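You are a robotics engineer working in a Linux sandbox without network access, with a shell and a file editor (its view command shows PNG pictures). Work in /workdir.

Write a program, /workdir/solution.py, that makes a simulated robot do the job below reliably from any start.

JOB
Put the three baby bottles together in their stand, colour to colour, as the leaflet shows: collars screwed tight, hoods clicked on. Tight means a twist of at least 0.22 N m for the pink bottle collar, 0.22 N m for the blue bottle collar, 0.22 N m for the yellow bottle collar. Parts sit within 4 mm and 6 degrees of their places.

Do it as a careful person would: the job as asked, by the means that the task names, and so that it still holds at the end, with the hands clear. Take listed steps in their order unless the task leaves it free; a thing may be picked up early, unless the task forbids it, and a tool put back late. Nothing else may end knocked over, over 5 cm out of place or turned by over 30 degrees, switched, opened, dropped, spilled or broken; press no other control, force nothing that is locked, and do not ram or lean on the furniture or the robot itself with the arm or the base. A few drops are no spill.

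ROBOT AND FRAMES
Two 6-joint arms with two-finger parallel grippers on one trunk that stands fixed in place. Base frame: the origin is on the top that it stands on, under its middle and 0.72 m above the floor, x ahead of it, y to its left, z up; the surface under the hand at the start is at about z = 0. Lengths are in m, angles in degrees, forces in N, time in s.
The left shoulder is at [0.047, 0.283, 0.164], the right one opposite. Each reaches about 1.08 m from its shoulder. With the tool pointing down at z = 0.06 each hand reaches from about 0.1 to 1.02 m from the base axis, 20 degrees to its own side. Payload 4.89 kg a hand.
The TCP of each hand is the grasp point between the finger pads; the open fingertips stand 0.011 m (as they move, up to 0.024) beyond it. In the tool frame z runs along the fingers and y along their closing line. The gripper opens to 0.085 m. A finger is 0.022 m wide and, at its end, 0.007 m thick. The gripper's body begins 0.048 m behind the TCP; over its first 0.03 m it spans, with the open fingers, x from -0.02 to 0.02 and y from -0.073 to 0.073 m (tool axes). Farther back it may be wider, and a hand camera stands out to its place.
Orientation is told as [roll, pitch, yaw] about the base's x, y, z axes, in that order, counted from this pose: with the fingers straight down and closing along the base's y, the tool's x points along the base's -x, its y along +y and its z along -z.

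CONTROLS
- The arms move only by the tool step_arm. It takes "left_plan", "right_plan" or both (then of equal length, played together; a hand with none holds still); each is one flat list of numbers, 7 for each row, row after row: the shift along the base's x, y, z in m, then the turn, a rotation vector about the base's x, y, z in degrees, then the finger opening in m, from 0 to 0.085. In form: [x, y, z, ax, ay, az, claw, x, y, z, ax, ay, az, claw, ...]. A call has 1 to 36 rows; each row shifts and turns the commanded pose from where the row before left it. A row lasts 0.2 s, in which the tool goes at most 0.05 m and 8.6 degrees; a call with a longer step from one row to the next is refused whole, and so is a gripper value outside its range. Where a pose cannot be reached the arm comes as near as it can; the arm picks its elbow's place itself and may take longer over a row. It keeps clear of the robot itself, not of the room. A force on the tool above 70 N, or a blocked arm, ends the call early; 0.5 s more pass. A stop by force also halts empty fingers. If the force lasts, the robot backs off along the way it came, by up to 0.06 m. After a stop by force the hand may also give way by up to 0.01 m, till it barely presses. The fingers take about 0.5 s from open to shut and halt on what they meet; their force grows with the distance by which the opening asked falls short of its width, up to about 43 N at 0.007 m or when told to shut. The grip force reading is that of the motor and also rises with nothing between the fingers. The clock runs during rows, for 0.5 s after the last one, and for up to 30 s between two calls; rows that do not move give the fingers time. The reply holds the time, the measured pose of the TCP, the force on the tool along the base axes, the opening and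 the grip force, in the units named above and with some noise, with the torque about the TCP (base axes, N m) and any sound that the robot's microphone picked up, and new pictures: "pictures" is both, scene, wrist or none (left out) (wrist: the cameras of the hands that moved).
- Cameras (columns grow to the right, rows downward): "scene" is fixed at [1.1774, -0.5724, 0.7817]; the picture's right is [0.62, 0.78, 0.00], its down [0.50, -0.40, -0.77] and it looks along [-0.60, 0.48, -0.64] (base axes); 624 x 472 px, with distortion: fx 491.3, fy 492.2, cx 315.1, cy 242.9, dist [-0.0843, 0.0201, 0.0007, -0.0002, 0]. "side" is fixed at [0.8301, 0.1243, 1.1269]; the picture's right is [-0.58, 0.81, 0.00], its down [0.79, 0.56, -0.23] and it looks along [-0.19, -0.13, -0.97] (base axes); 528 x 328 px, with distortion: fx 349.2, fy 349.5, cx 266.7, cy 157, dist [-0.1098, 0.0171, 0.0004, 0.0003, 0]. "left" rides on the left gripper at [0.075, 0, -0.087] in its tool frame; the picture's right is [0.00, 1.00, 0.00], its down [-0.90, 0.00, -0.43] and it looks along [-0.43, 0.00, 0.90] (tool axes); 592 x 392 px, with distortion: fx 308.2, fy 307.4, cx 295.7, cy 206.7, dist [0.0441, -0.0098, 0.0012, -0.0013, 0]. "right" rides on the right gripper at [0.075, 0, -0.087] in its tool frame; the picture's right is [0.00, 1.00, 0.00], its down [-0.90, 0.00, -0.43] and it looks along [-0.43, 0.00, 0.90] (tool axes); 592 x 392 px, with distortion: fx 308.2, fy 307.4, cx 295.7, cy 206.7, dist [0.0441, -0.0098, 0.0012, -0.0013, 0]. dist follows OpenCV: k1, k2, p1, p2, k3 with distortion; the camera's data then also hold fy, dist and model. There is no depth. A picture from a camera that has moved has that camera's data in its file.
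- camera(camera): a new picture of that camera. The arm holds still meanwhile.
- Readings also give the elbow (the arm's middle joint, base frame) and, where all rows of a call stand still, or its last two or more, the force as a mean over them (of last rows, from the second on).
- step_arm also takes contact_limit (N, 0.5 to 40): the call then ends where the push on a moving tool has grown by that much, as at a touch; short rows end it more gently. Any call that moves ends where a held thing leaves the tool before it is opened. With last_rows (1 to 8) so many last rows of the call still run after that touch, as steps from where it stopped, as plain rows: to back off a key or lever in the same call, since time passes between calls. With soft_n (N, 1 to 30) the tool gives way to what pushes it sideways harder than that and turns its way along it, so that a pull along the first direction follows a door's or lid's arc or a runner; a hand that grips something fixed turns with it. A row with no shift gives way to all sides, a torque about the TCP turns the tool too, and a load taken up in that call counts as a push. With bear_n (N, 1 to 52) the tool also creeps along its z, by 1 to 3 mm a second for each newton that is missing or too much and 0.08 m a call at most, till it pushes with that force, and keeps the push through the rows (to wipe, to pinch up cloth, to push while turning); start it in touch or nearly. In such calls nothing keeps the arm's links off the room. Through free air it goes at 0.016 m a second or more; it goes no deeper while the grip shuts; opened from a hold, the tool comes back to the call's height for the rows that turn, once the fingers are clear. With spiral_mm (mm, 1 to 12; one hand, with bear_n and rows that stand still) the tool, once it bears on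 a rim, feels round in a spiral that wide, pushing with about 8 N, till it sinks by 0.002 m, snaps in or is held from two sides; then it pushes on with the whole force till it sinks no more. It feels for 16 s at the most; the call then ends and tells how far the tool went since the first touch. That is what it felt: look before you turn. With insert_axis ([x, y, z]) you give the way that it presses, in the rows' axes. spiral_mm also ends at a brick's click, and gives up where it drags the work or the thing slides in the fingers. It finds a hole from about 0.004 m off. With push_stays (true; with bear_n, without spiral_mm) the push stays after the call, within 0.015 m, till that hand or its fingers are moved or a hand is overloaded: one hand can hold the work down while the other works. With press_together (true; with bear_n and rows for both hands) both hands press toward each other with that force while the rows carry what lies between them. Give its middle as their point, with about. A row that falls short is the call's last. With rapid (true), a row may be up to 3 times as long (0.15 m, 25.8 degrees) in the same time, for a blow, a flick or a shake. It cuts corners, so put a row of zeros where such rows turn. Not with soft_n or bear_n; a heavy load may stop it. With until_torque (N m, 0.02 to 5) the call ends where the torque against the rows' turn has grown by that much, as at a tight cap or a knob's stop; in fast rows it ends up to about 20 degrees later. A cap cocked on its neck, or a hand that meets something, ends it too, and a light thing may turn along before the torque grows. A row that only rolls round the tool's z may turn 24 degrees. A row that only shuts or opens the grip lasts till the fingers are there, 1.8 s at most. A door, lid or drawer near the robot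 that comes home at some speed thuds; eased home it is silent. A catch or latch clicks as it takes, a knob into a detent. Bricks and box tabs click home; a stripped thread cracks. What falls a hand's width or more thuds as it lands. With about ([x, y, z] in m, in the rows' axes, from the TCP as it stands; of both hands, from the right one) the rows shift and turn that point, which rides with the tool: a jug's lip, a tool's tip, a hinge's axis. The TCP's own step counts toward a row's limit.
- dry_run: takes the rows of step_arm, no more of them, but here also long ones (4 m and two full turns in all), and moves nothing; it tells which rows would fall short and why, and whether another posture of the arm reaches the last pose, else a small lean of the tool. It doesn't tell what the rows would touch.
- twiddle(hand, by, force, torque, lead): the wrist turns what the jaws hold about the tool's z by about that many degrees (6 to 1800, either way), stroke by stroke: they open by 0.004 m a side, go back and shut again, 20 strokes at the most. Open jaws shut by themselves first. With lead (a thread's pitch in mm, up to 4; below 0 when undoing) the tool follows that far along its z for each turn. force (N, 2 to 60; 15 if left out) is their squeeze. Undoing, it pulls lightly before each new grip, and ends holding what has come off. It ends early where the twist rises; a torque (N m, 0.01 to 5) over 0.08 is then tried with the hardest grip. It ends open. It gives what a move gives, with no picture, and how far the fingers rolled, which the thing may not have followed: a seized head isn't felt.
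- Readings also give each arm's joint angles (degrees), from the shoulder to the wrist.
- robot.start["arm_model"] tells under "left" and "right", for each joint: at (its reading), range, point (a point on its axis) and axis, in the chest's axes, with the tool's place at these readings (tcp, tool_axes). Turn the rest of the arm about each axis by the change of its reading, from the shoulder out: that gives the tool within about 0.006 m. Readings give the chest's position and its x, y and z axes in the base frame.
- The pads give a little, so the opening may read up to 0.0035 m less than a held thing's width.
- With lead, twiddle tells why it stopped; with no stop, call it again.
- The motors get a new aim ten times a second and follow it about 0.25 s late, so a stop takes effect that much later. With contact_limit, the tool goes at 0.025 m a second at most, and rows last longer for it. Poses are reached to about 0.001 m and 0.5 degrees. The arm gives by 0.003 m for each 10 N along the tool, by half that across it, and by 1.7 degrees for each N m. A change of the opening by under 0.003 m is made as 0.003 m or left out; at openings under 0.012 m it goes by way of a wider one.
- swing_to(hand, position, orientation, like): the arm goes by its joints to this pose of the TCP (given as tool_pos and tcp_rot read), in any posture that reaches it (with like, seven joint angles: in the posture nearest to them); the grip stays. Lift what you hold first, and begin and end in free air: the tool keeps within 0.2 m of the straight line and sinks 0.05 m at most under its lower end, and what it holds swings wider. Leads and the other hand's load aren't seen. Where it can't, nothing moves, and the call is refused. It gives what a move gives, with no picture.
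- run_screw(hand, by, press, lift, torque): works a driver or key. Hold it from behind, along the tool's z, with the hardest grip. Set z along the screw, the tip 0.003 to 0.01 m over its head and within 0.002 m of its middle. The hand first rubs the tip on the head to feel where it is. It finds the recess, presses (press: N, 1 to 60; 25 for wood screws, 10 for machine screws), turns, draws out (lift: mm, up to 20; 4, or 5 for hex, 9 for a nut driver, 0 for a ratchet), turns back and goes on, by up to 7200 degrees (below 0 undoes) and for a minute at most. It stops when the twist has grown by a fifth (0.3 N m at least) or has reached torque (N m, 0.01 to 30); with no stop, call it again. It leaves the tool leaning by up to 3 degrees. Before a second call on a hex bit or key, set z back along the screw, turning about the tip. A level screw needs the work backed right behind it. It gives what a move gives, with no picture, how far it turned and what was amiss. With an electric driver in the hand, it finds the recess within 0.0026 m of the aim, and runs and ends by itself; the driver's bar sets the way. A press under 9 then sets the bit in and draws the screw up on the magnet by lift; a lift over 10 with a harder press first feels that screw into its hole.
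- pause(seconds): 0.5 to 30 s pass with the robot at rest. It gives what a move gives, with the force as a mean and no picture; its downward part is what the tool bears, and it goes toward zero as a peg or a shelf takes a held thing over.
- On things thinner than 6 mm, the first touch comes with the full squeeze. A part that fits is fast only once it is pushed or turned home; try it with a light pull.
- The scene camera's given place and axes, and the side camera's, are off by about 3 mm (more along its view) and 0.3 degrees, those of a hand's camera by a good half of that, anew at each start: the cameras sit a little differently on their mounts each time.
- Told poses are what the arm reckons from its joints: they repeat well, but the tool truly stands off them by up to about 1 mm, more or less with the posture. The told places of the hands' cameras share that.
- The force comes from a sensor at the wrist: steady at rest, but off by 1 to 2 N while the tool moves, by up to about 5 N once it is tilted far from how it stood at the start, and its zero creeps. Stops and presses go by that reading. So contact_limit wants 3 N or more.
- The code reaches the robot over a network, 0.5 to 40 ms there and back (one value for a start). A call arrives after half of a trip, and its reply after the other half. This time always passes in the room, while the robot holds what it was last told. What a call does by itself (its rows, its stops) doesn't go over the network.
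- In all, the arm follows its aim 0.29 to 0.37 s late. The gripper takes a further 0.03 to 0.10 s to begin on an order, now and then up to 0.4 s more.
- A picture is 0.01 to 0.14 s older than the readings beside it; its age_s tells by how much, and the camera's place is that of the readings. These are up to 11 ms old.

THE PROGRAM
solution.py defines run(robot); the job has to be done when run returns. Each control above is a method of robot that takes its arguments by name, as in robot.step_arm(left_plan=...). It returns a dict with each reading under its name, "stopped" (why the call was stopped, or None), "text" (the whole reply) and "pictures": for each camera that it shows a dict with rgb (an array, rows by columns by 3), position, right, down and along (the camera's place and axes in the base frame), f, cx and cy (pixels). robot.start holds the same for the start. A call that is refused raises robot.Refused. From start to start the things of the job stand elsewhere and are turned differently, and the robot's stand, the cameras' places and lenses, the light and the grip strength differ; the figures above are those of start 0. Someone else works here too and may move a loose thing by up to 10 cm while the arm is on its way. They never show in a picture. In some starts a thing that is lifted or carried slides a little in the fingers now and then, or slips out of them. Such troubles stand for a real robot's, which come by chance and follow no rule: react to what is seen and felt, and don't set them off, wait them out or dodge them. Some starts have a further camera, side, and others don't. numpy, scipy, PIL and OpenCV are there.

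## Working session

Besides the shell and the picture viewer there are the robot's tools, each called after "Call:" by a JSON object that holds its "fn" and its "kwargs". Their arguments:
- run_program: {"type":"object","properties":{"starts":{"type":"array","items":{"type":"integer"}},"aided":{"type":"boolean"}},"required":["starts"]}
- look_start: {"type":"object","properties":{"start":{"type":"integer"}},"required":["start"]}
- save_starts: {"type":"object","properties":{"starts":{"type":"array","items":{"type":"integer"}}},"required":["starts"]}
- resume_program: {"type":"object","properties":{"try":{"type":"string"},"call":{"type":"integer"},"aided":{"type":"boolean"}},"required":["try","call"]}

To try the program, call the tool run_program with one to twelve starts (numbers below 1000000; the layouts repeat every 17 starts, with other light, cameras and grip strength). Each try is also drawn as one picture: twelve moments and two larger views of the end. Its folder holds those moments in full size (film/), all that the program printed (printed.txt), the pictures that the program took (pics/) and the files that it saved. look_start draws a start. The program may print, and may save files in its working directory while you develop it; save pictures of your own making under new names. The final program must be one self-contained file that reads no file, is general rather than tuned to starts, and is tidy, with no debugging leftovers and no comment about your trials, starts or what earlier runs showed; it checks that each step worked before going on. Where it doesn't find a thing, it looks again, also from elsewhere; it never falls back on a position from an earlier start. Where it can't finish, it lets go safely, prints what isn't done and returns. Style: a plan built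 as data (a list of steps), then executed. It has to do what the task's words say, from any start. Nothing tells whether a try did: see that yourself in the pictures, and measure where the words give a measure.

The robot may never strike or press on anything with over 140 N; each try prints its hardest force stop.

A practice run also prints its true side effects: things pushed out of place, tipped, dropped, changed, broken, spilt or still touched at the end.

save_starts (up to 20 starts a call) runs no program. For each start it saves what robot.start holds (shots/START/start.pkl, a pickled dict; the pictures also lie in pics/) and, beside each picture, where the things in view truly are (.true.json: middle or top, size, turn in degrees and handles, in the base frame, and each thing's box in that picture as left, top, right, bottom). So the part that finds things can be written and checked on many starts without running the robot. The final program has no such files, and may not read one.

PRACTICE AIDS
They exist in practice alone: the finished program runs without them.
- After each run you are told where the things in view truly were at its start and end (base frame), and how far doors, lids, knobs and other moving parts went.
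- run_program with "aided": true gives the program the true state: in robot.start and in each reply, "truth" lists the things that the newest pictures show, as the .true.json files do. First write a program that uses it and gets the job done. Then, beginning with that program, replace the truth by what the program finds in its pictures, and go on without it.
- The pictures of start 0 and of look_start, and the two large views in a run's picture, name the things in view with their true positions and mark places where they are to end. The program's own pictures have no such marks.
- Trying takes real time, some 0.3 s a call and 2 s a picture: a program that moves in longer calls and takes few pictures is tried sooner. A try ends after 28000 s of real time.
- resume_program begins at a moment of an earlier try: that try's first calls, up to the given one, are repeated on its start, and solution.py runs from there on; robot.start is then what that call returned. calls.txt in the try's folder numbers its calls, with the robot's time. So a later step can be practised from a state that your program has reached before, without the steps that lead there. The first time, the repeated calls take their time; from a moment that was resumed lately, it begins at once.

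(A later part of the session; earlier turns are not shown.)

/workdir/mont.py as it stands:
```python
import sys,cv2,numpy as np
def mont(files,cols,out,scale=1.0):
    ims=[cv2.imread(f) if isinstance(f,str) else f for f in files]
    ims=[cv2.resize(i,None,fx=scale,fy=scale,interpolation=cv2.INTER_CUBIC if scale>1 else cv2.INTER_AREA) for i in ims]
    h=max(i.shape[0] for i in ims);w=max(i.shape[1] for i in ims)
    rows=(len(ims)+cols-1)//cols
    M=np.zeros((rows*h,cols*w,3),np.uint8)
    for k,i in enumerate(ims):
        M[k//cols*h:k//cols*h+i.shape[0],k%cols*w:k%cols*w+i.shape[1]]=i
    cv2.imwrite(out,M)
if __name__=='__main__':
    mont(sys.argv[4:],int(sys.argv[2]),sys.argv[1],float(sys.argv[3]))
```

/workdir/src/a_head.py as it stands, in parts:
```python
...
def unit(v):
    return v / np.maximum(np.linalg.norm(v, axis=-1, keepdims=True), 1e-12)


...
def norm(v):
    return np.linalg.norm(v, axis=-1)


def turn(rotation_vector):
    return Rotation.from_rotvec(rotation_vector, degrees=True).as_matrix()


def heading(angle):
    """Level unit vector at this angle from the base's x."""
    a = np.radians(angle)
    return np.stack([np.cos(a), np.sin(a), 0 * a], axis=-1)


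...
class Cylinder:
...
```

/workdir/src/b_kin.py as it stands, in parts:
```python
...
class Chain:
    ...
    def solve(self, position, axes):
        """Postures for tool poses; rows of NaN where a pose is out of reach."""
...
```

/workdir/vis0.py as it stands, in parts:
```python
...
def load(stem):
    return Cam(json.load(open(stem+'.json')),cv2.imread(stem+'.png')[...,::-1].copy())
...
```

Call:
{"fn": "resume_program", "kwargs": {"try": "013_start5", "call": 135, "aided": true}}

```text
start 5: the program ran to its end; ended at 212 s after 17 calls; force stops 0; side effects: none; picture: runs/014_start5/film.png
truly, at the start (base frame, m): bottle stand middle [0.439, -0.03, 0.011], turned 82.0 degrees; pink feeding bottle middle [0.369, -0.215, 0.059], turned 133.0 degrees; vent tube middle [0.377, -0.385, 0.021], turned -17.0 degrees; bottle teat middle [0.584, -0.396, 0.027], turned 92.0 degrees; blue feeding bottle middle [0.566, -0.33, 0.059], turned 175.0 degrees; vent tube middle [0.491, -0.318, 0.05], turned 92.0 degrees; bottle teat middle [0.646, -0.384, 0.021], turned -151.0 degrees; yellow feeding bottle middle [0.391, -0.322, 0.059], turned 92.0 degrees; vent tube middle [0.513, -0.243, 0.021], turned -31.0 degrees; bottle teat middle [0.635, -0.184, 0.021], turned -84.0 degrees; pink bottle collar middle [0.503, 0.401, 0.015], turned 52.0 degrees; pink bottle hood middle [0.351, 0.244, 0.027], turned -82.0 degrees; blue bottle collar middle [0.588, 0.374, 0.02], turned 49.0 degrees; blue bottle hood middle [0.47, 0.252, 0.031], turned -36.0 degrees; yellow bottle collar middle [0.609, 0.224, 0.02], turned 65.0 degrees; yellow bottle hood middle [0.415, 0.36, 0.031], turned -179.0 degrees
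truly, at the end (base frame, m): bottle stand middle [0.439, -0.029, 0.011], turned 82.0 degrees; pink feeding bottle middle [0.369, -0.215, 0.059], turned 133.0 degrees; vent tube middle [0.377, -0.385, 0.021], turned -17.0 degrees; bottle teat middle [0.445, 0.055, 0.122], turned 128.0 degrees; blue feeding bottle middle [0.483, -0.363, 0.059], turned 174.0 degrees; vent tube middle [0.446, 0.055, 0.078], turned 125.0 degrees; bottle teat middle [0.646, -0.384, 0.021], turned -151.0 degrees; yellow feeding bottle middle [0.446, 0.056, 0.054], turned 126.0 degrees; vent tube middle [0.513, -0.243, 0.021], turned -31.0 degrees; bottle teat middle [0.635, -0.185, 0.021], turned -84.0 degrees; pink bottle collar middle [0.503, 0.401, 0.015], turned 52.0 degrees; pink bottle hood middle [0.351, 0.244, 0.027], turned -82.0 degrees; blue bottle collar middle [0.588, 0.374, 0.02], turned 49.0 degrees; blue bottle hood middle [0.47, 0.252, 0.031], turned -36.0 degrees; yellow bottle collar middle [0.446, 0.056, 0.102], turned -91.0 degrees; yellow bottle hood middle [0.446, 0.056, 0.125], turned -178.0 degrees
ar', [0.445, 0.056, 0.102], -92.0, 0), (' hood', [0.446, 0.056, 0.126], -178.0, 0)]
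push 200.4 [0.4463, 0.0558, 0.171] [-0.1, -0.1, -1.5] F [-0.4, 0.5, 4.5] T [-0.02, 0.0, 0.03] w 0.0196 0.3 []
      [('ottle', [0.446, 0.056, 0.054], 126.0, 0), ('ollar', [0.446, 0.056, 0.102], -92.0, 0), (' hood', [0.446, 0.056, 0.126], -178.0, 0)]
push 201.7 [0.4467, 0.0555, 0.1711] [-0.1, -0.1, -1.5] F [-0.5, 0.2, 8.0] T [0.04, 0.01, 0.02] w 0.0196 0.2 []
      [('ottle', [0.446, 0.056, 0.054], 126.0, 0), ('ollar', [0.446, 0.056, 0.102], -92.0, 0), (' hood', [0.446, 0.056, 0.126], -178.0, 0)]
push 203.0 [0.4465, 0.0558, 0.171] [-0.2, -0.2, -1.5] F [-0.4, -0.1, 10.9] T [0.04, 0.01, 0.01] w 0.0196 0.1 []
      [('ottle', [0.446, 0.056, 0.054], 126.0, 0), ('ollar', [0.446, 0.056, 0.102], -92.0, 0), (' hood', [0.446, 0.056, 0.126], -178.0, 0)]
push 204.3 [0.4467, 0.0558, 0.1708] [-0.2, -0.2, -1.5] F [-0.9, 0.0, 14.0] T [0.01, -0.01, 0.01] w 0.0196 0.3 []
      [('ottle', [0.446, 0.056, 0.054], 126.0, 0), ('ollar', [0.446, 0.056, 0.102], -92.0, 0), (' hood', [0.446, 0.056, 0.126], -178.0, 0)]
push 205.6 [0.4469, 0.0558, 0.1707] [-0.3, -0.2, -1.5] F [-3.8, 0.8, 26.4] T [0.03, 0.07, 0.02] w 0.02 1.7 []
      [('ottle', [0.446, 0.056, 0.054], 126.0, 0), ('ollar', [0.446, 0.056, 0.102], -91.0, 0), (' hood', [0.446, 0.056, 0.126], -178.0, 0)]
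push 206.9 [0.4471, 0.0557, 0.1707] [-0.3, -0.2, -1.5] F [-1.5, 0.6, 20.8] T [0.05, 0.13, 0.01] w 0.02 1.7 []
      [('ottle', [0.446, 0.056, 0.054], 126.0, 0), ('ollar', [0.446, 0.056, 0.102], -91.0, 0), (' hood', [0.446, 0.056, 0.126], -178.0, 0)]
push 208.2 [0.4473, 0.0555, 0.1705] [-0.3, -0.2, -1.5] F [-2.8, 1.3, 27.9] T [0.07, 0.16, -0.01] w 0.0205 2.4 []
      [('ottle', [0.446, 0.056, 0.054], 126.0, 0), ('ollar', [0.446, 0.056, 0.102], -91.0, 0), (' hood', [0.447, 0.056, 0.126], -178.0, 0)]
push 209.4 [0.4471, 0.0553, 0.1697] [-0.2, -0.1, -1.5] F [-5.0, 1.8, 33.7] T [0.09, 0.29, 0.03] w 0.0205 3.7 ['heard: snap']
      [('ottle', [0.446, 0.056, 0.054], 126.0, 0), ('ollar', [0.446, 0.056, 0.102], -91.0, 0), (' hood', [0.446, 0.056, 0.125], -178.0, 0)]
push 210.7 [0.4471, 0.0552, 0.1697] [-0.2, -0.2, -1.5] F [-5.5, 2.2, 37.9] T [0.14, 0.33, 0.03] w 0.0207 3.6 []
      [('ottle', [0.446, 0.056, 0.054], 126.0, 0), ('ollar', [0.446, 0.056, 0.102], -91.0, 0), (' hood', [0.446, 0.056, 0.125], -178.0, 0)]
      [('ottle', [0.446, 0.056, 0.054], 126.0, 0), ('ollar', [0.446, 0.056, 0.102], -91.0, 0), (' hood', [0.446, 0.056, 0.125], -178.0, 0)]
```

View /workdir/v/m.png

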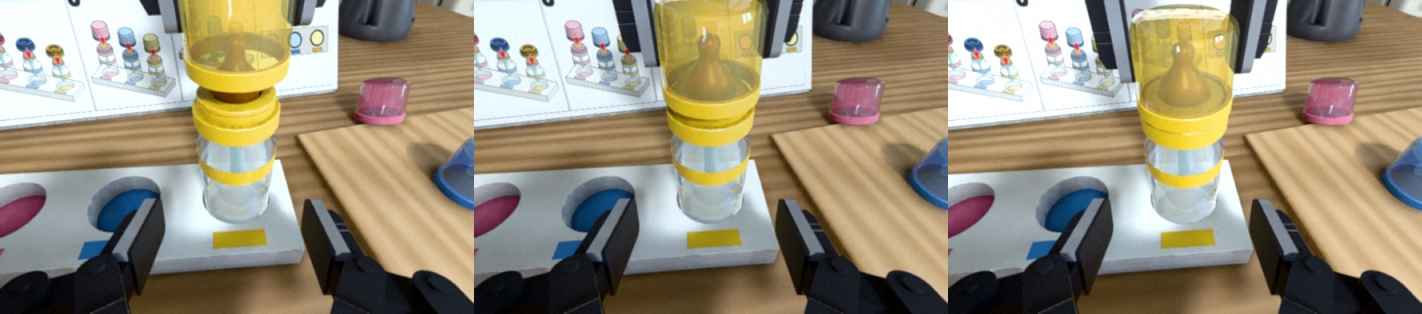

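```bash
cd /workdir
python3 mont.py v/m.png 2 1.0 shots/3/pics/000_left.png shots/3/pics/000_right.png shots/11/pics/000_left.png shots/11/pics/000_right.png
```

```text
(no output)
```

View /workdir/v/m.png

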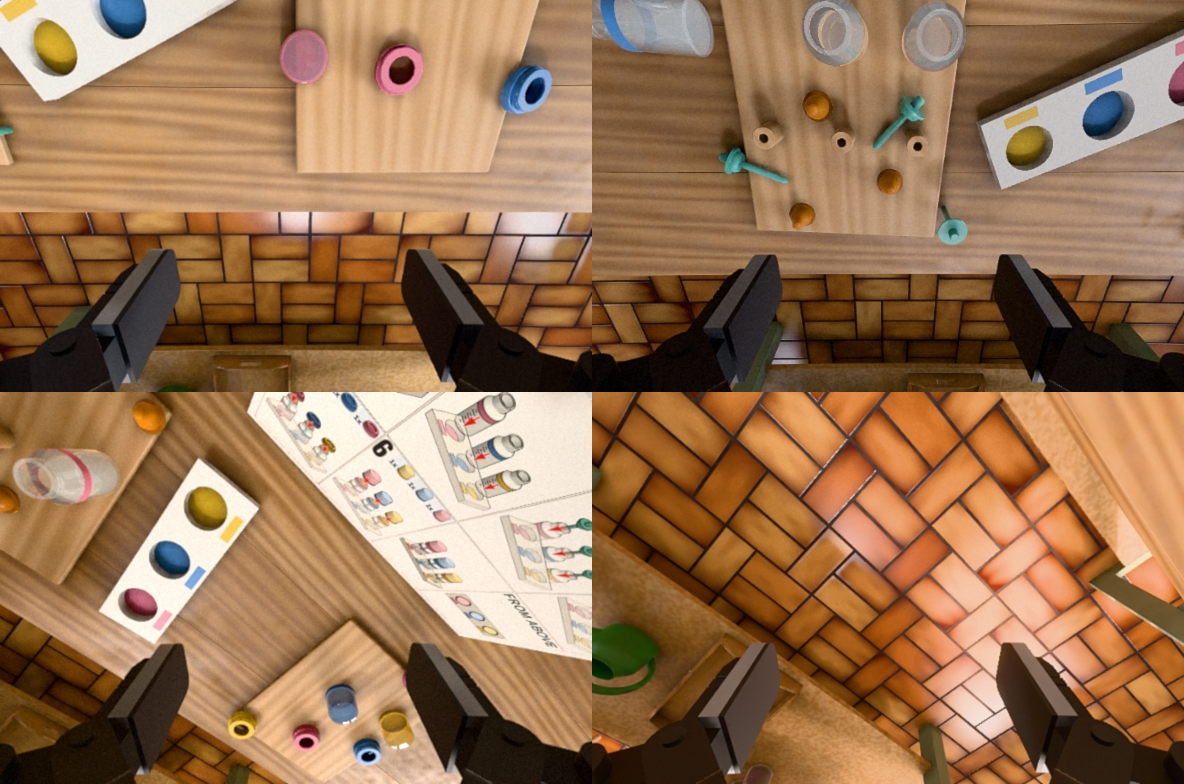

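```bash
cd /workdir && python3 mont.py v/m.png 4 0.62 $(for i in 0 1 2 3 4 6 7 8 11 13 14 16; do echo shots/$i/pics/000_scene.png; done); python3 - <<'E'
import pickle,json,numpy as np
for i in list(range(17))+[28,30]:
    d=pickle.load(open(f'/workdir/shots/{i}/start.pkl','rb'))
    print(i,list(d['pictures']),np.round(d['pictures']['scene']['position'],2),d['left_tool_pos'],d['right_tool_pos'],d['left_tcp_rot'][2],d['right_tcp_rot'][2])
E
```

```text
0 ['scene', 'right', 'left', 'side'] [ 1.18 -0.57  0.78] [0.506, 0.2433, 0.2814] [0.6044, -0.3217, 0.2687] 0.1 0.0
1 ['scene', 'right', 'left', 'side'] [ 1.01 -0.65  0.68] [0.502, 0.2505, 0.3187] [0.533, -0.1761, 0.2885] 0.0 0.0
2 ['scene', 'right', 'left', 'side'] [ 0.79 -1.04  1.  ] [0.5983, 0.2722, 0.3349] [0.5192, -0.2114, 0.3443] 0.0 0.1
3 ['scene', 'right', 'left', 'side'] [ 1.1  -0.7   0.75] [0.5908, 0.1427, 0.2951] [0.4939, -0.2661, 0.2854] 0.0 0.0
4 ['scene', 'right', 'left', 'side'] [ 1.27 -1.48  1.07] [0.558, 0.0575, 0.2826] [0.3854, -0.2767, 0.2606] 0.0 0.2
5 ['scene', 'right', 'left', 'side'] [1.11 0.56 1.22] [0.5286, 0.1885, 0.291] [0.5037, -0.2471, 0.2593] 0.0 0.0
6 ['scene', 'right', 'left', 'side'] [0.96 0.48 0.92] [0.5304, 0.184, 0.3081] [0.6209, -0.2712, 0.3397] 0.0 0.1
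7 ['scene', 'right', 'left', 'side'] [ 1.27 -0.69  1.04] [0.5261, 0.1943, 0.2733] [0.5214, -0.2067, 0.3281] 0.0 0.1
8 ['scene', 'right', 'left', 'side'] [ 1.09 -0.64  0.84] [0.5628, 0.2108, 0.3241] [0.5134, -0.2257, 0.2997] 0.1 -0.1
9 ['scene', 'right', 'left', 'side'] [ 0.93 -0.52  0.92] [0.5411, 0.1481, 0.3007] [0.4915, -0.2705, 0.3483] 0.0 0.0
10 ['scene', 'right', 'left', 'side'] [ 1.08 -0.5   0.83] [0.5178, 0.2159, 0.2601] [0.5383, -0.2805, 0.3008] 0.0 0.0
11 ['scene', 'right', 'left', 'side'] [1.15 0.48 0.67] [0.3191, 0.2215, 0.3217] [0.6536, -0.2822, 0.272] 0.0 0.0
12 ['scene', 'right', 'left', 'side'] [1.1  0.49 0.77] [0.5476, 0.1249, 0.29] [0.5784, -0.2976, 0.3186] 0.1 0.0
13 ['scene', 'right', 'left', 'side'] [1.13 0.18 0.82] [0.4365, 0.186, 0.3344] [0.6538, -0.2816, 0.2721] 0.1 0.0
14 ['scene', 'right', 'left', 'side'] [0.94 0.69 1.23] [0.5036, 0.2466, 0.344] [0.5706, -0.3001, 0.2512] -0.1 0.0
15 ['scene', 'right', 'left', 'side'] [1.22 0.7  1.05] [0.6331, 0.3011, 0.3344] [0.5848, -0.2418, 0.2788] 0.1 0.0
16 ['scene', 'right', 'left', 'side'] [1.44 1.22 1.15] [0.606, 0.2603, 0.2584] [0.564, -0.2651, 0.2648] 0.0 0.0
28 ['scene', 'right', 'left', 'side'] [1.4  0.03 1.09] [0.4161, 0.2288, 0.2779] [0.6533, -0.2817, 0.272] 0.0 0.0
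30 ['scene', 'right', 'left', 'side'] [1.23 0.16 0.7 ] [0.4387, 0.1803, 0.2686] [0.6534, -0.2819, 0.2684] 0.0 0.0
```

View /workdir/v/m.png

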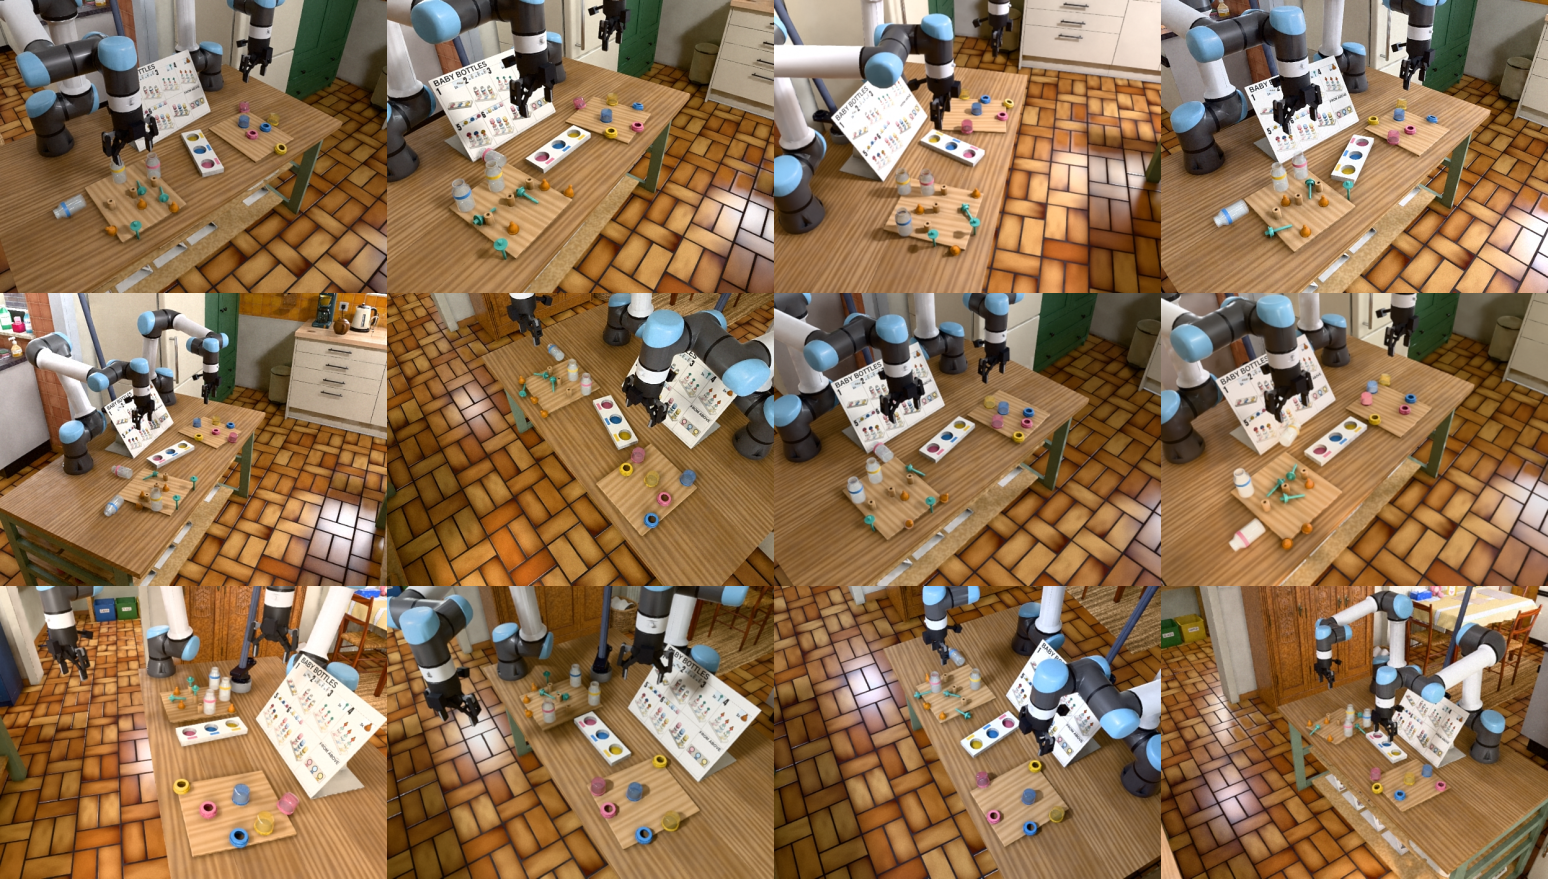

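```bash
cd /workdir && df -h . | tail -1 && cat > src/c_shapes.py <<'E'

# ---------------------------------------------------------------------------- the things

Outline = namedtuple("Outline", "tint pieces")   # convex pieces that show one tint together
Grip = namedtuple("Grip", "low depth width opening squeeze penalty")


def round_piece(*profile, centre=(0, 0)):
    """Points of a convex solid of revolution, from heights and radii in mm."""
    ring = heading(np.arange(0, 360, 10.0))
    return MM * np.vstack([radius * ring + [*centre, height] for height, radius in profile])


def block_piece(xs, ys, zs):
    return MM * np.array(list(itertools.product(xs, ys, zs)), float)


@dataclass(eq=False)
class Shape:
    """What is known of one kind of thing. Its origin is the middle of its foot."""
    name: str
    outlines: list              # the tint "own" stands for the thing's colour
    solids: list                # cylinders (from, to, radius) or blocks (ranges), in mm
    grips: tuple = ()
    seat: float = 0.0           # height of the foot when assembled
    hover: float = 0.0          # height of the foot from which it is lowered

    @property
    def height(self):
        return MM * max(solid[1] for solid in self.solids)

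    @property
    def points(self):
        return np.vstack([piece for outline in self.outlines for piece in outline.pieces])


def grip(*sizes, penalty=0.0):
    """In mm: the pads' lowest point on the part, how deep the part lies between them, its
    width there, and the openings asked for when coming and when holding."""
    return Grip(*(MM * np.array(sizes)), penalty)


BOTTLE = Shape("bottle",
               [Outline("pale", [round_piece((0, 24.5), (68, 25), (82, 16.5)),
                                 round_piece((82, 16.5), (98, 16.5))]),
                Outline("own", [round_piece((55, 25.2), (67, 25.2))])],
               [(0, 76, 25), (76, 98, 17)],
               (grip(45, 12, 50, 70, 0), grip(28, 12, 50, 70, 0, penalty=0.5)),
               seat=0.005, hover=0.037)
VENT = Shape("vent",
             [Outline("teal", [round_piece((0, 4), (55, 4)), round_piece((54, 12), (63, 12.5)),
                               round_piece((63, 16.5), (66, 16.5)),
                               round_piece((66, 5.5), (79, 5.5))])],
             [(0, 54, 4), (54, 63, 12.5), (63, 66, 16.5), (66, 79, 5.5)],
             (grip(67.2, 6, 11, 30, 0),), seat=0.039, hover=0.115)
TEAT = Shape("teat",
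             [Outline("amber", [round_piece((0, 16.5), (3, 16.5)),
                                round_piece((3, 12.7), (12, 12.7), (22, 5)),
                                round_piece((20, 5), (30, 5.3), (33, 3))])],
             [(0, 3, 16.5), (3, 17, 12.7), (17, 33, 5.3)],
             (grip(5, 6, 25, 44, 20),), seat=0.106, hover=0.132)
COLLAR = Shape("collar",
               [Outline("own", [round_piece((0, 24.5), (10, 24.5)),
                                round_piece((10, 21.5), (19, 21.5))])],
               [(0, 10, 24.5), (10, 19, 21.5)],
               (grip(2.5, 6, 48.5, 68, 0), grip(11, 6, 43, 64, 0, penalty=2.0)),
               seat=0.0925, hover=0.148)
HOOD = Shape("hood",
             [Outline("own", [round_piece((0, 25), (5, 25), (38, 23), (42, 20))]),
              Outline("own", [round_piece((0, 25), (5, 25))])],
             [(0, 42, 25)],
             (grip(12, 8, 48.5, 68, 0),), seat=0.104, hover=0.148)

SOCKETS = {"pink": (-85, 6), "blue": (0, 6), "yellow": (85, 6)}
STAND = Shape("stand",
              [Outline("pale", [block_piece((-127.5, 127.5), (-42.5, 42.5), (0, 22))]),
               Outline("dark", [round_piece((22, 26.3), centre=c) for c in SOCKETS.values()]),
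               *(Outline(colour, [block_piece((x - 18, x + 18), (-38, -26), (22,))])
                 for colour, (x, _) in SOCKETS.items())],
              [((-127.5, 127.5), (-42.5, 42.5), (0, 22))])
LEAFLET_LEAN = 61.0
LEAFLET = Shape("leaflet", [Outline("pale", [block_piece((-210, 210), (0, 297), (0,))])],
                [((-215, 215), (0, 302), (-8, 2))])
POST = Shape("post", [Outline("dark", [round_piece((28, 4.5))])], [(0, 28, 11.5)])


@dataclass(eq=False)
class Thing:
    shape: Shape
    colour: str
    position: np.ndarray
    axes: np.ndarray
    support: float = 0.0        # how much of its outline the last pictures showed

    def __str__(self):
        return f"{self.colour or ''} {self.shape.name}".strip()

    @property
    def axis(self):
        return self.axes[:, 2]

    @property
    def centre(self):
        return self.place(np.mean([self.shape.points.min(axis=0),
                                   self.shape.points.max(axis=0)], axis=0))

    def place(self, points):
        return self.position + points @ self.axes.T

    def outlines(self):
        return [Outline(self.colour if tint == "own" else tint, [self.place(p) for p in pieces])
                for tint, pieces in self.shape.outlines]

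    def moved(self, shift, rotation=np.eye(3)):
        """A copy, turned about its centre and shifted."""
        centre = self.centre
        return replace(self, position=centre + shift + rotation @ (self.position - centre),
                       axes=rotation @ self.axes)

    def obstacles(self):
        solids = [MM * np.array(solid) for solid in self.shape.solids]
        return [Box(self.place(s.mean(axis=1)), self.axes, np.ptp(s, axis=1) / 2) if s.ndim == 2
                else Cylinder(self.position + s[0] * self.axis, self.axis, s[2], s[1] - s[0])
                for s in solids]
E
cat > src/d_vision.py <<'E'

# ---------------------------------------------------------------------------- pictures

# A tint is a stretch, from weak to strong, in the plane of log(red / green), log(green / blue).
TINTS = {"wood": ((0.22, 0.28), (0.33, 0.47)), "pale": ((0.1, 0.1), (-0.03, -0.03)),
         "pink": ((0.36, -0.04), (1.0, -0.3)), "blue": ((-0.16, -0.2), (-0.9, -0.6)),
         "yellow": ((0.19, 0.62), (0.25, 1.7)), "teal": ((-0.4, 0.08), (-1.2, 0.08)),
         "amber": ((0.5, 1.1), (0.65, 2.3))}
TABLE_CHROMA = np.array([0.24, 0.31])


def chroma(rgb):
    logs = np.log(rgb + 8)
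    return logs[..., :2] - logs[..., 1:]


def unlikeness(rgb, tint, weakest=0.0):
    """How far colours are from a tint, leaving out this share of its weak end."""
    if tint == "dark":
        return 0.6 * np.log(rgb.min(axis=-1) + 20)
    weak, strong = np.array(TINTS[tint], np.float32)
    offset, span = chroma(rgb) - weak, strong - weak
    share = np.clip(offset @ span / (span @ span), weakest, 1)
    return norm(offset - share[..., None] * span)


class View:
    """One picture, with the pixels that the robot covers masked."""

    def __init__(self, picture, mount):
        self.mount = mount      # shift and turn from the camera's told pose to its true one
        self.told_position = np.array(picture["position"])
        self.told_axes = Rotation.from_matrix(
            np.column_stack([picture["right"], picture["down"], picture["along"]])).as_matrix()
        self.focal = np.array([picture["f"], picture.get("fy", picture["f"])])
        self.middle = np.array([picture["cx"], picture["cy"]])
        self.distortion = picture.get("dist", np.zeros(5))
        self.rgb = self.balanced(cv2.GaussianBlur(picture["rgb"].astype(np.float32), (0, 0), 0.6))
        self.hidden = np.zeros(self.rgb.shape[:2], np.uint8)
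        self.screens = []       # boxes that hide what lies behind them
        self.follow_mount()

    @staticmethod
    def balanced(rgb):
        """Take out the colour cast, going by the wood of the table."""
        seen, wood = chroma(rgb[::4, ::4]).reshape(-1, 2), TABLE_CHROMA
        for radius in (0.14, 0.1, 0.07):
            near = seen[norm(seen - wood) < radius]
            if len(near) > 0.05 * len(seen):
                wood = np.median(near, axis=0)
        red, blue = wood - TABLE_CHROMA
        return (rgb + 8) * np.exp([-red, 0, blue]).astype(np.float32) - 7.99

    def follow_mount(self):
        self.position = self.told_position + self.told_axes @ self.mount[:3]
        self.axes = self.told_axes @ turn(self.mount[3:])

    def local(self, points):
        return (points - self.position) @ self.axes

    def project(self, points):
        local = self.local(points)
        x, y = np.moveaxis(local[..., :2] / np.maximum(local[..., 2:], 0.005), -1, 0)
        k1, k2, p1, p2, k3 = self.distortion
        r = np.minimum(x * x + y * y, 2.0)
        gain = 1 + r * (k1 + r * (k2 + r * k3)) + 2 * (p1 * np.clip(y, -2, 2)
                                                       + p2 * np.clip(x, -2, 2))
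        return np.stack([x * gain + p2 * r, y * gain + p1 * r], -1) * self.focal + self.middle

    def hide(self, points, radii=0.0):
        """Mask the convex hull of these points or spheres."""
        depth = self.local(points)[:, 2]
        radii = np.broadcast_to(radii, depth.shape)
        ahead = depth > radii + 0.008
        if ahead.any():
            ring = heading(np.arange(0, 360, 30.0))
            rays = unit(points[ahead] - self.position)
            across = unit(np.cross(rays, self.axes[:, 1]))
            rims = points[ahead, None] + radii[ahead, None, None] * 1.05 * (
                ring[:, :1] * across[:, None] + ring[:, 1:2] * np.cross(rays, across)[:, None])
            hull = cv2.convexHull(self.project(rims).reshape(-1, 2).round().astype(np.int32))
            cv2.fillConvexPoly(self.hidden, hull, 1)
            cv2.polylines(self.hidden, [hull], True, 1, 4)

    def sees(self, points, pixels):
        height, width = self.hidden.shape
        column, row = np.moveaxis(pixels.round().astype(int), -1, 0)
        seen = (column > 1) & (column < width - 2) & (row > 1) & (row < height - 2)
        seen[seen] = self.hidden[row[seen], column[seen]] == 0
        for screen in self.screens:
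            eye = (self.position - screen.centre) @ screen.axes
            ends = (points - screen.centre) @ screen.axes
            share = eye[2] / (eye[2] - ends[..., 2] + 1e-9)
            through = eye[:2] + share[..., None] * (ends[..., :2] - eye[:2])
            seen &= ~((share > 0) & (share < 0.93) & (np.abs(through) < screen.half[:2]).all(-1))
        return seen

    def sample(self, pixels, image=None):
        return cv2.remap(self.rgb if image is None else image, pixels.astype(np.float32), None,
                         cv2.INTER_LINEAR, borderMode=cv2.BORDER_REPLICATE)

    def evidence(self):
        """For each tint, how surely each pixel shows it."""
        weights = np.exp(-(np.array([unlikeness(self.rgb, tint) for tint in TINTS]) / 0.12) ** 2)
        brightness = self.rgb.max(axis=-1)
        shares = dict(zip(TINTS, weights / (weights.sum(axis=0) + 1e-4)
                          * np.clip(brightness / 25 - 1, 0, 1)))
        around = cv2.blur(brightness, (15, 15))
        return {**shares, "dark": np.clip(2.4 - 3 * brightness / (around + 1), 0, 1)}

    def trace(self, pieces, spacing):
        """Points along the outline of convex pieces, with their normals in the picture."""
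        hulls = []
        for piece in pieces:
            local = self.local(piece)
            if local[:, 2].min() < 0.02:
                return np.zeros((0, 3)), np.zeros((0, 2))
            flat = self.focal * local[:, :2] / local[:, 2:]
            order = cv2.convexHull(flat.astype(np.float32), returnPoints=False)[:, 0]
            order = np.append(order, order[0])
            sides = np.diff(flat[order], axis=0)
            hulls.append((piece[order], flat[order], norm(sides), unit(sides[:, ::-1] * [1, -1])))
        points, normals = [], []
        for own in hulls:
            corners, flat, lengths, outward = own
            marks = np.append(0, np.cumsum(lengths))
            along = np.arange(0, marks[-1], max(spacing, marks[-1] / 150))
            side = np.searchsorted(marks, along, side="right") - 1
            share = ((along - marks[side]) / lengths[side])[:, None]
            beyond = flat[side] + share * (flat[side + 1] - flat[side]) + 1.5 * outward[side]
            free = np.ones(len(side), bool)
            for other in hulls:
                if other is not own:
                    free &= (beyond @ other[3].T - dot(other[1][:-1], other[3])).max(axis=1) > 0
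            points.append((corners[side] + share * (corners[side + 1] - corners[side]))[free])
            normals.append(outward[side][free])
        return np.vstack(points), np.vstack(normals)

    def edges(self, outline, reach):
        """For the visible points of an outline: how many pixels farther out the edge of its
        tint lies, within this reach (m), and how distinct that edge is."""
        points, normals = self.trace(outline.pieces, 2.5)
        pixels = self.project(points)
        seen = self.sees(points, pixels)
        if seen.sum() < 4:
            return None
        points, normals, pixels = points[seen], normals[seen], pixels[seen]
        span = int(np.clip(reach * self.focal[0] / np.median(self.local(points)[:, 2]), 2, 24))
        steps = np.arange(-span - 3, span + 4)
        rgb = self.sample(pixels[:, None] + steps[:, None] * normals[:, None])
        unlike = unlikeness(rgb, outline.tint, weakest=0.35)
        contrast = np.clip((unlike[:, 4:] - unlike[:, :-4]) / 0.2, 0, 1)
        slope = norm(rgb[:, 3:-1] - rgb[:, 1:-3])
        merit = contrast * np.sqrt(slope) * np.exp(-0.5 * (steps[2:-2] / (span + 1)) ** 2)
        rows, best = np.arange(len(points)), 1 + merit[:, 1:-1].argmax(axis=1)
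        before, peak, after = ((contrast * slope)[rows, best + k] for k in (-1, 0, 1))
        nudge = 0.5 * (after - before) / np.maximum(2 * peak - before - after, 1e-3)
        return Edges(points, normals, steps[2 + best] + np.clip(nudge, -1, 1),
                     contrast[rows, best], span)


Edges = namedtuple("Edges", "points normals offsets strength span")


class Volume:
    """The tints that several views agree on, in a grid of points over the table."""

    def __init__(self, views, step, levels, low=(-0.15, -0.75), high=(0.95, 0.75)):
        self.step, self.levels, self.low = step, np.asarray(levels), np.asarray(low)
        grid = np.stack(np.meshgrid(*(np.arange(a, b, step) for a, b in zip(low, high)), [0],
                                    indexing="ij"), axis=-1)[:, :, 0].astype(np.float32)
        self.counts = np.zeros((len(levels), *grid.shape[:2]), np.float32)
        self.shares = {tint: self.counts.copy() for tint in (*TINTS, "dark")}
        for view in views:
            evidence = view.evidence()
            for level, height in enumerate(levels):
                points = grid + height * UP
                pixels = view.project(points)
                seen = view.sees(points, pixels)
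                self.counts[level] += seen
                for tint, image in evidence.items():
                    self.shares[tint][level] += seen * view.sample(pixels, image)
        for share in self.shares.values():
            share /= self.counts + 0.5

    def score(self, marks):
        """How well marks (tint, weight, points) fit when shifted to each place of the grid."""
        total = np.zeros(self.counts.shape[1:], np.float32)
        rows, columns = total.shape
        for tint, weight, points in marks:
            levels = np.abs(points[:, 2:] - self.levels).argmin(axis=1)
            for level, (i, j) in zip(levels, np.round(points[:, :2] / self.step).astype(int)):
                total[max(-i, 0):rows - max(i, 0), max(-j, 0):columns - max(j, 0)] += (
                    self.shares[tint][level, max(i, 0):rows + min(i, 0),
                                      max(j, 0):columns + min(j, 0)] * (weight / len(points)))
        return total

    def search(self, things, marks_of, count, apart, least=0.0):
        """The best places for any of these poses of a thing, best first."""
        scores = np.array([self.score(marks_of(thing)) for thing in things])
        best = scores.max(axis=0)
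        peaks = np.argwhere((best == ndimage.maximum_filter(best, int(2 * apart / self.step) + 1))
                            & (best > least))
        peaks = sorted(peaks, key=lambda peak: -best[tuple(peak)])[:count]
        return [replace(things[scores[:, i, j].argmax()], support=best[i, j])
                .moved([*(self.low + self.step * np.array([i, j])), 0]) for i, j in peaks]


# ---------------------------------------------------------------------------- fitting shapes

# How far a pose may be from its guess: along, then about, the three axes of a frame.
Leeway = namedtuple("Leeway", "spread frame", defaults=[np.eye(3)])
FREE = Leeway((0.03, 0.03, 0.012, 25, 25, 25))
LEVEL = Leeway((0.03, 0.03, 0.001, 0.1, 0.1, 15))
MOUNT_SPREAD = np.array([0.003, 0.003, 0.003, 0.3, 0.3, 0.3])
VIEW_SPREAD = 0.0005


def pose_error(thing, guess, frame):
    spin = Rotation.from_matrix(thing.axes @ guess.axes.T).as_rotvec(degrees=True)
    return np.append((thing.centre - guess.centre) @ frame, spin @ frame)


def fit(guesses, leeways, views, reaches=(0.008, 0.006, 0.004, 0.002, 0.0015), calibrate=False):
    """Move things till their outlines lie on the edges in the views. Each view may be off by a
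    little of its own; with calibrate, the mount that the views share is fitted as well."""
    things = list(guesses)
    first_view, size = 6 * len(things), 6 * len(things) + 3 * len(views) + 6
    spreads = np.concatenate([*(leeway.spread for leeway in leeways),
                              [VIEW_SPREAD] * 3 * len(views),
                              MOUNT_SPREAD * (1 if calibrate else 1e-4)])
    shifts = np.zeros((len(views), 3))
    for reach in reaches:
        slopes, gaps, weights, spans, owners = [], [], [], [], []
        for (t, thing), (v, view) in itertools.product(enumerate(things), enumerate(views)):
            centre = thing.centre
            for outline in replace(thing, position=thing.position + shifts[v]).outlines():
                edges = view.edges(outline, reach)
                if edges is None:
                    continue
                local = view.local(edges.points)
                pull = edges.normals * view.focal / local[:, 2:]
                pull = np.column_stack([pull, -dot(pull, local[:, :2]) / local[:, 2]])
                push = pull @ view.axes.T
                rows = np.zeros((len(local), size))
                rows[:, 6 * t:6 * t + 3] = push @ leeways[t].frame
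                rows[:, 6 * t + 3:6 * t + 6] = (np.radians(np.cross(edges.points - centre, push))
                                                @ leeways[t].frame)
                rows[:, first_view + 3 * v:first_view + 3 * v + 3] = push
                rows[:, -6:] = -np.hstack([pull, np.radians(np.cross(local, pull))])
                slopes.append(rows)
                gaps.append(edges.offsets)
                weights.append(edges.strength)
                spans.append(np.full(len(rows), edges.span))
                owners.append(np.full(len(rows), t))
        if not slopes:
            return [replace(thing, support=0.0) for thing in guesses]
        slopes, gaps, weights, spans, owners = map(np.concatenate,
                                                   (slopes, gaps, weights, spans, owners))
        errors = np.concatenate([*(pose_error(thing, guess, leeway.frame) for thing, guess, leeway
                                   in zip(things, guesses, leeways)), shifts.ravel(),
                                 views[0].mount * calibrate])
        slopes, change = slopes * spreads, np.zeros(size)
        for tolerance in (0.6, 0.4, 0.25, 0.25):
            misfit = (gaps - slopes @ change) / np.maximum(tolerance * spans, 0.7)
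            trust = weights / (1 + misfit ** 2) ** 2
            change = np.linalg.solve(slopes.T @ (trust[:, None] * slopes) + np.eye(size),
                                     slopes.T @ (trust * gaps) - errors / spreads)
        hits = weights * np.exp(-0.5 * (gaps - slopes @ change) ** 2)
        change *= spreads
        things = [replace(thing.moved(leeway.frame @ step[:3], turn(leeway.frame @ step[3:])),
                          support=hits[owners == t].sum() / ((owners == t).sum() + 8))
                  for t, (thing, leeway, step)
                  in enumerate(zip(things, leeways, change[:first_view].reshape(-1, 6)))]
        shifts += change[first_view:-6].reshape(-1, 3)
        if calibrate:
            views[0].mount += change[-6:]
            for view in views:
                view.follow_mount()
    return things


def refit(thing, views, leeway=FREE, **options):
    return fit([thing], [leeway], views, **options)[0]
E
```

```text
/dev/vda        252G  1.8G   80G   3% /
```

```bash
cd /workdir && wc -l src/* && tail -5 src/d_vision.py
```

```text
  131 src/a_head.py
  134 src/b_kin.py
  124 src/c_shapes.py
  284 src/d_vision.py
  673 total
    return things


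def refit(thing, views, leeway=FREE, **options):
    return fit([thing], [leeway], views, **options)[0]
```

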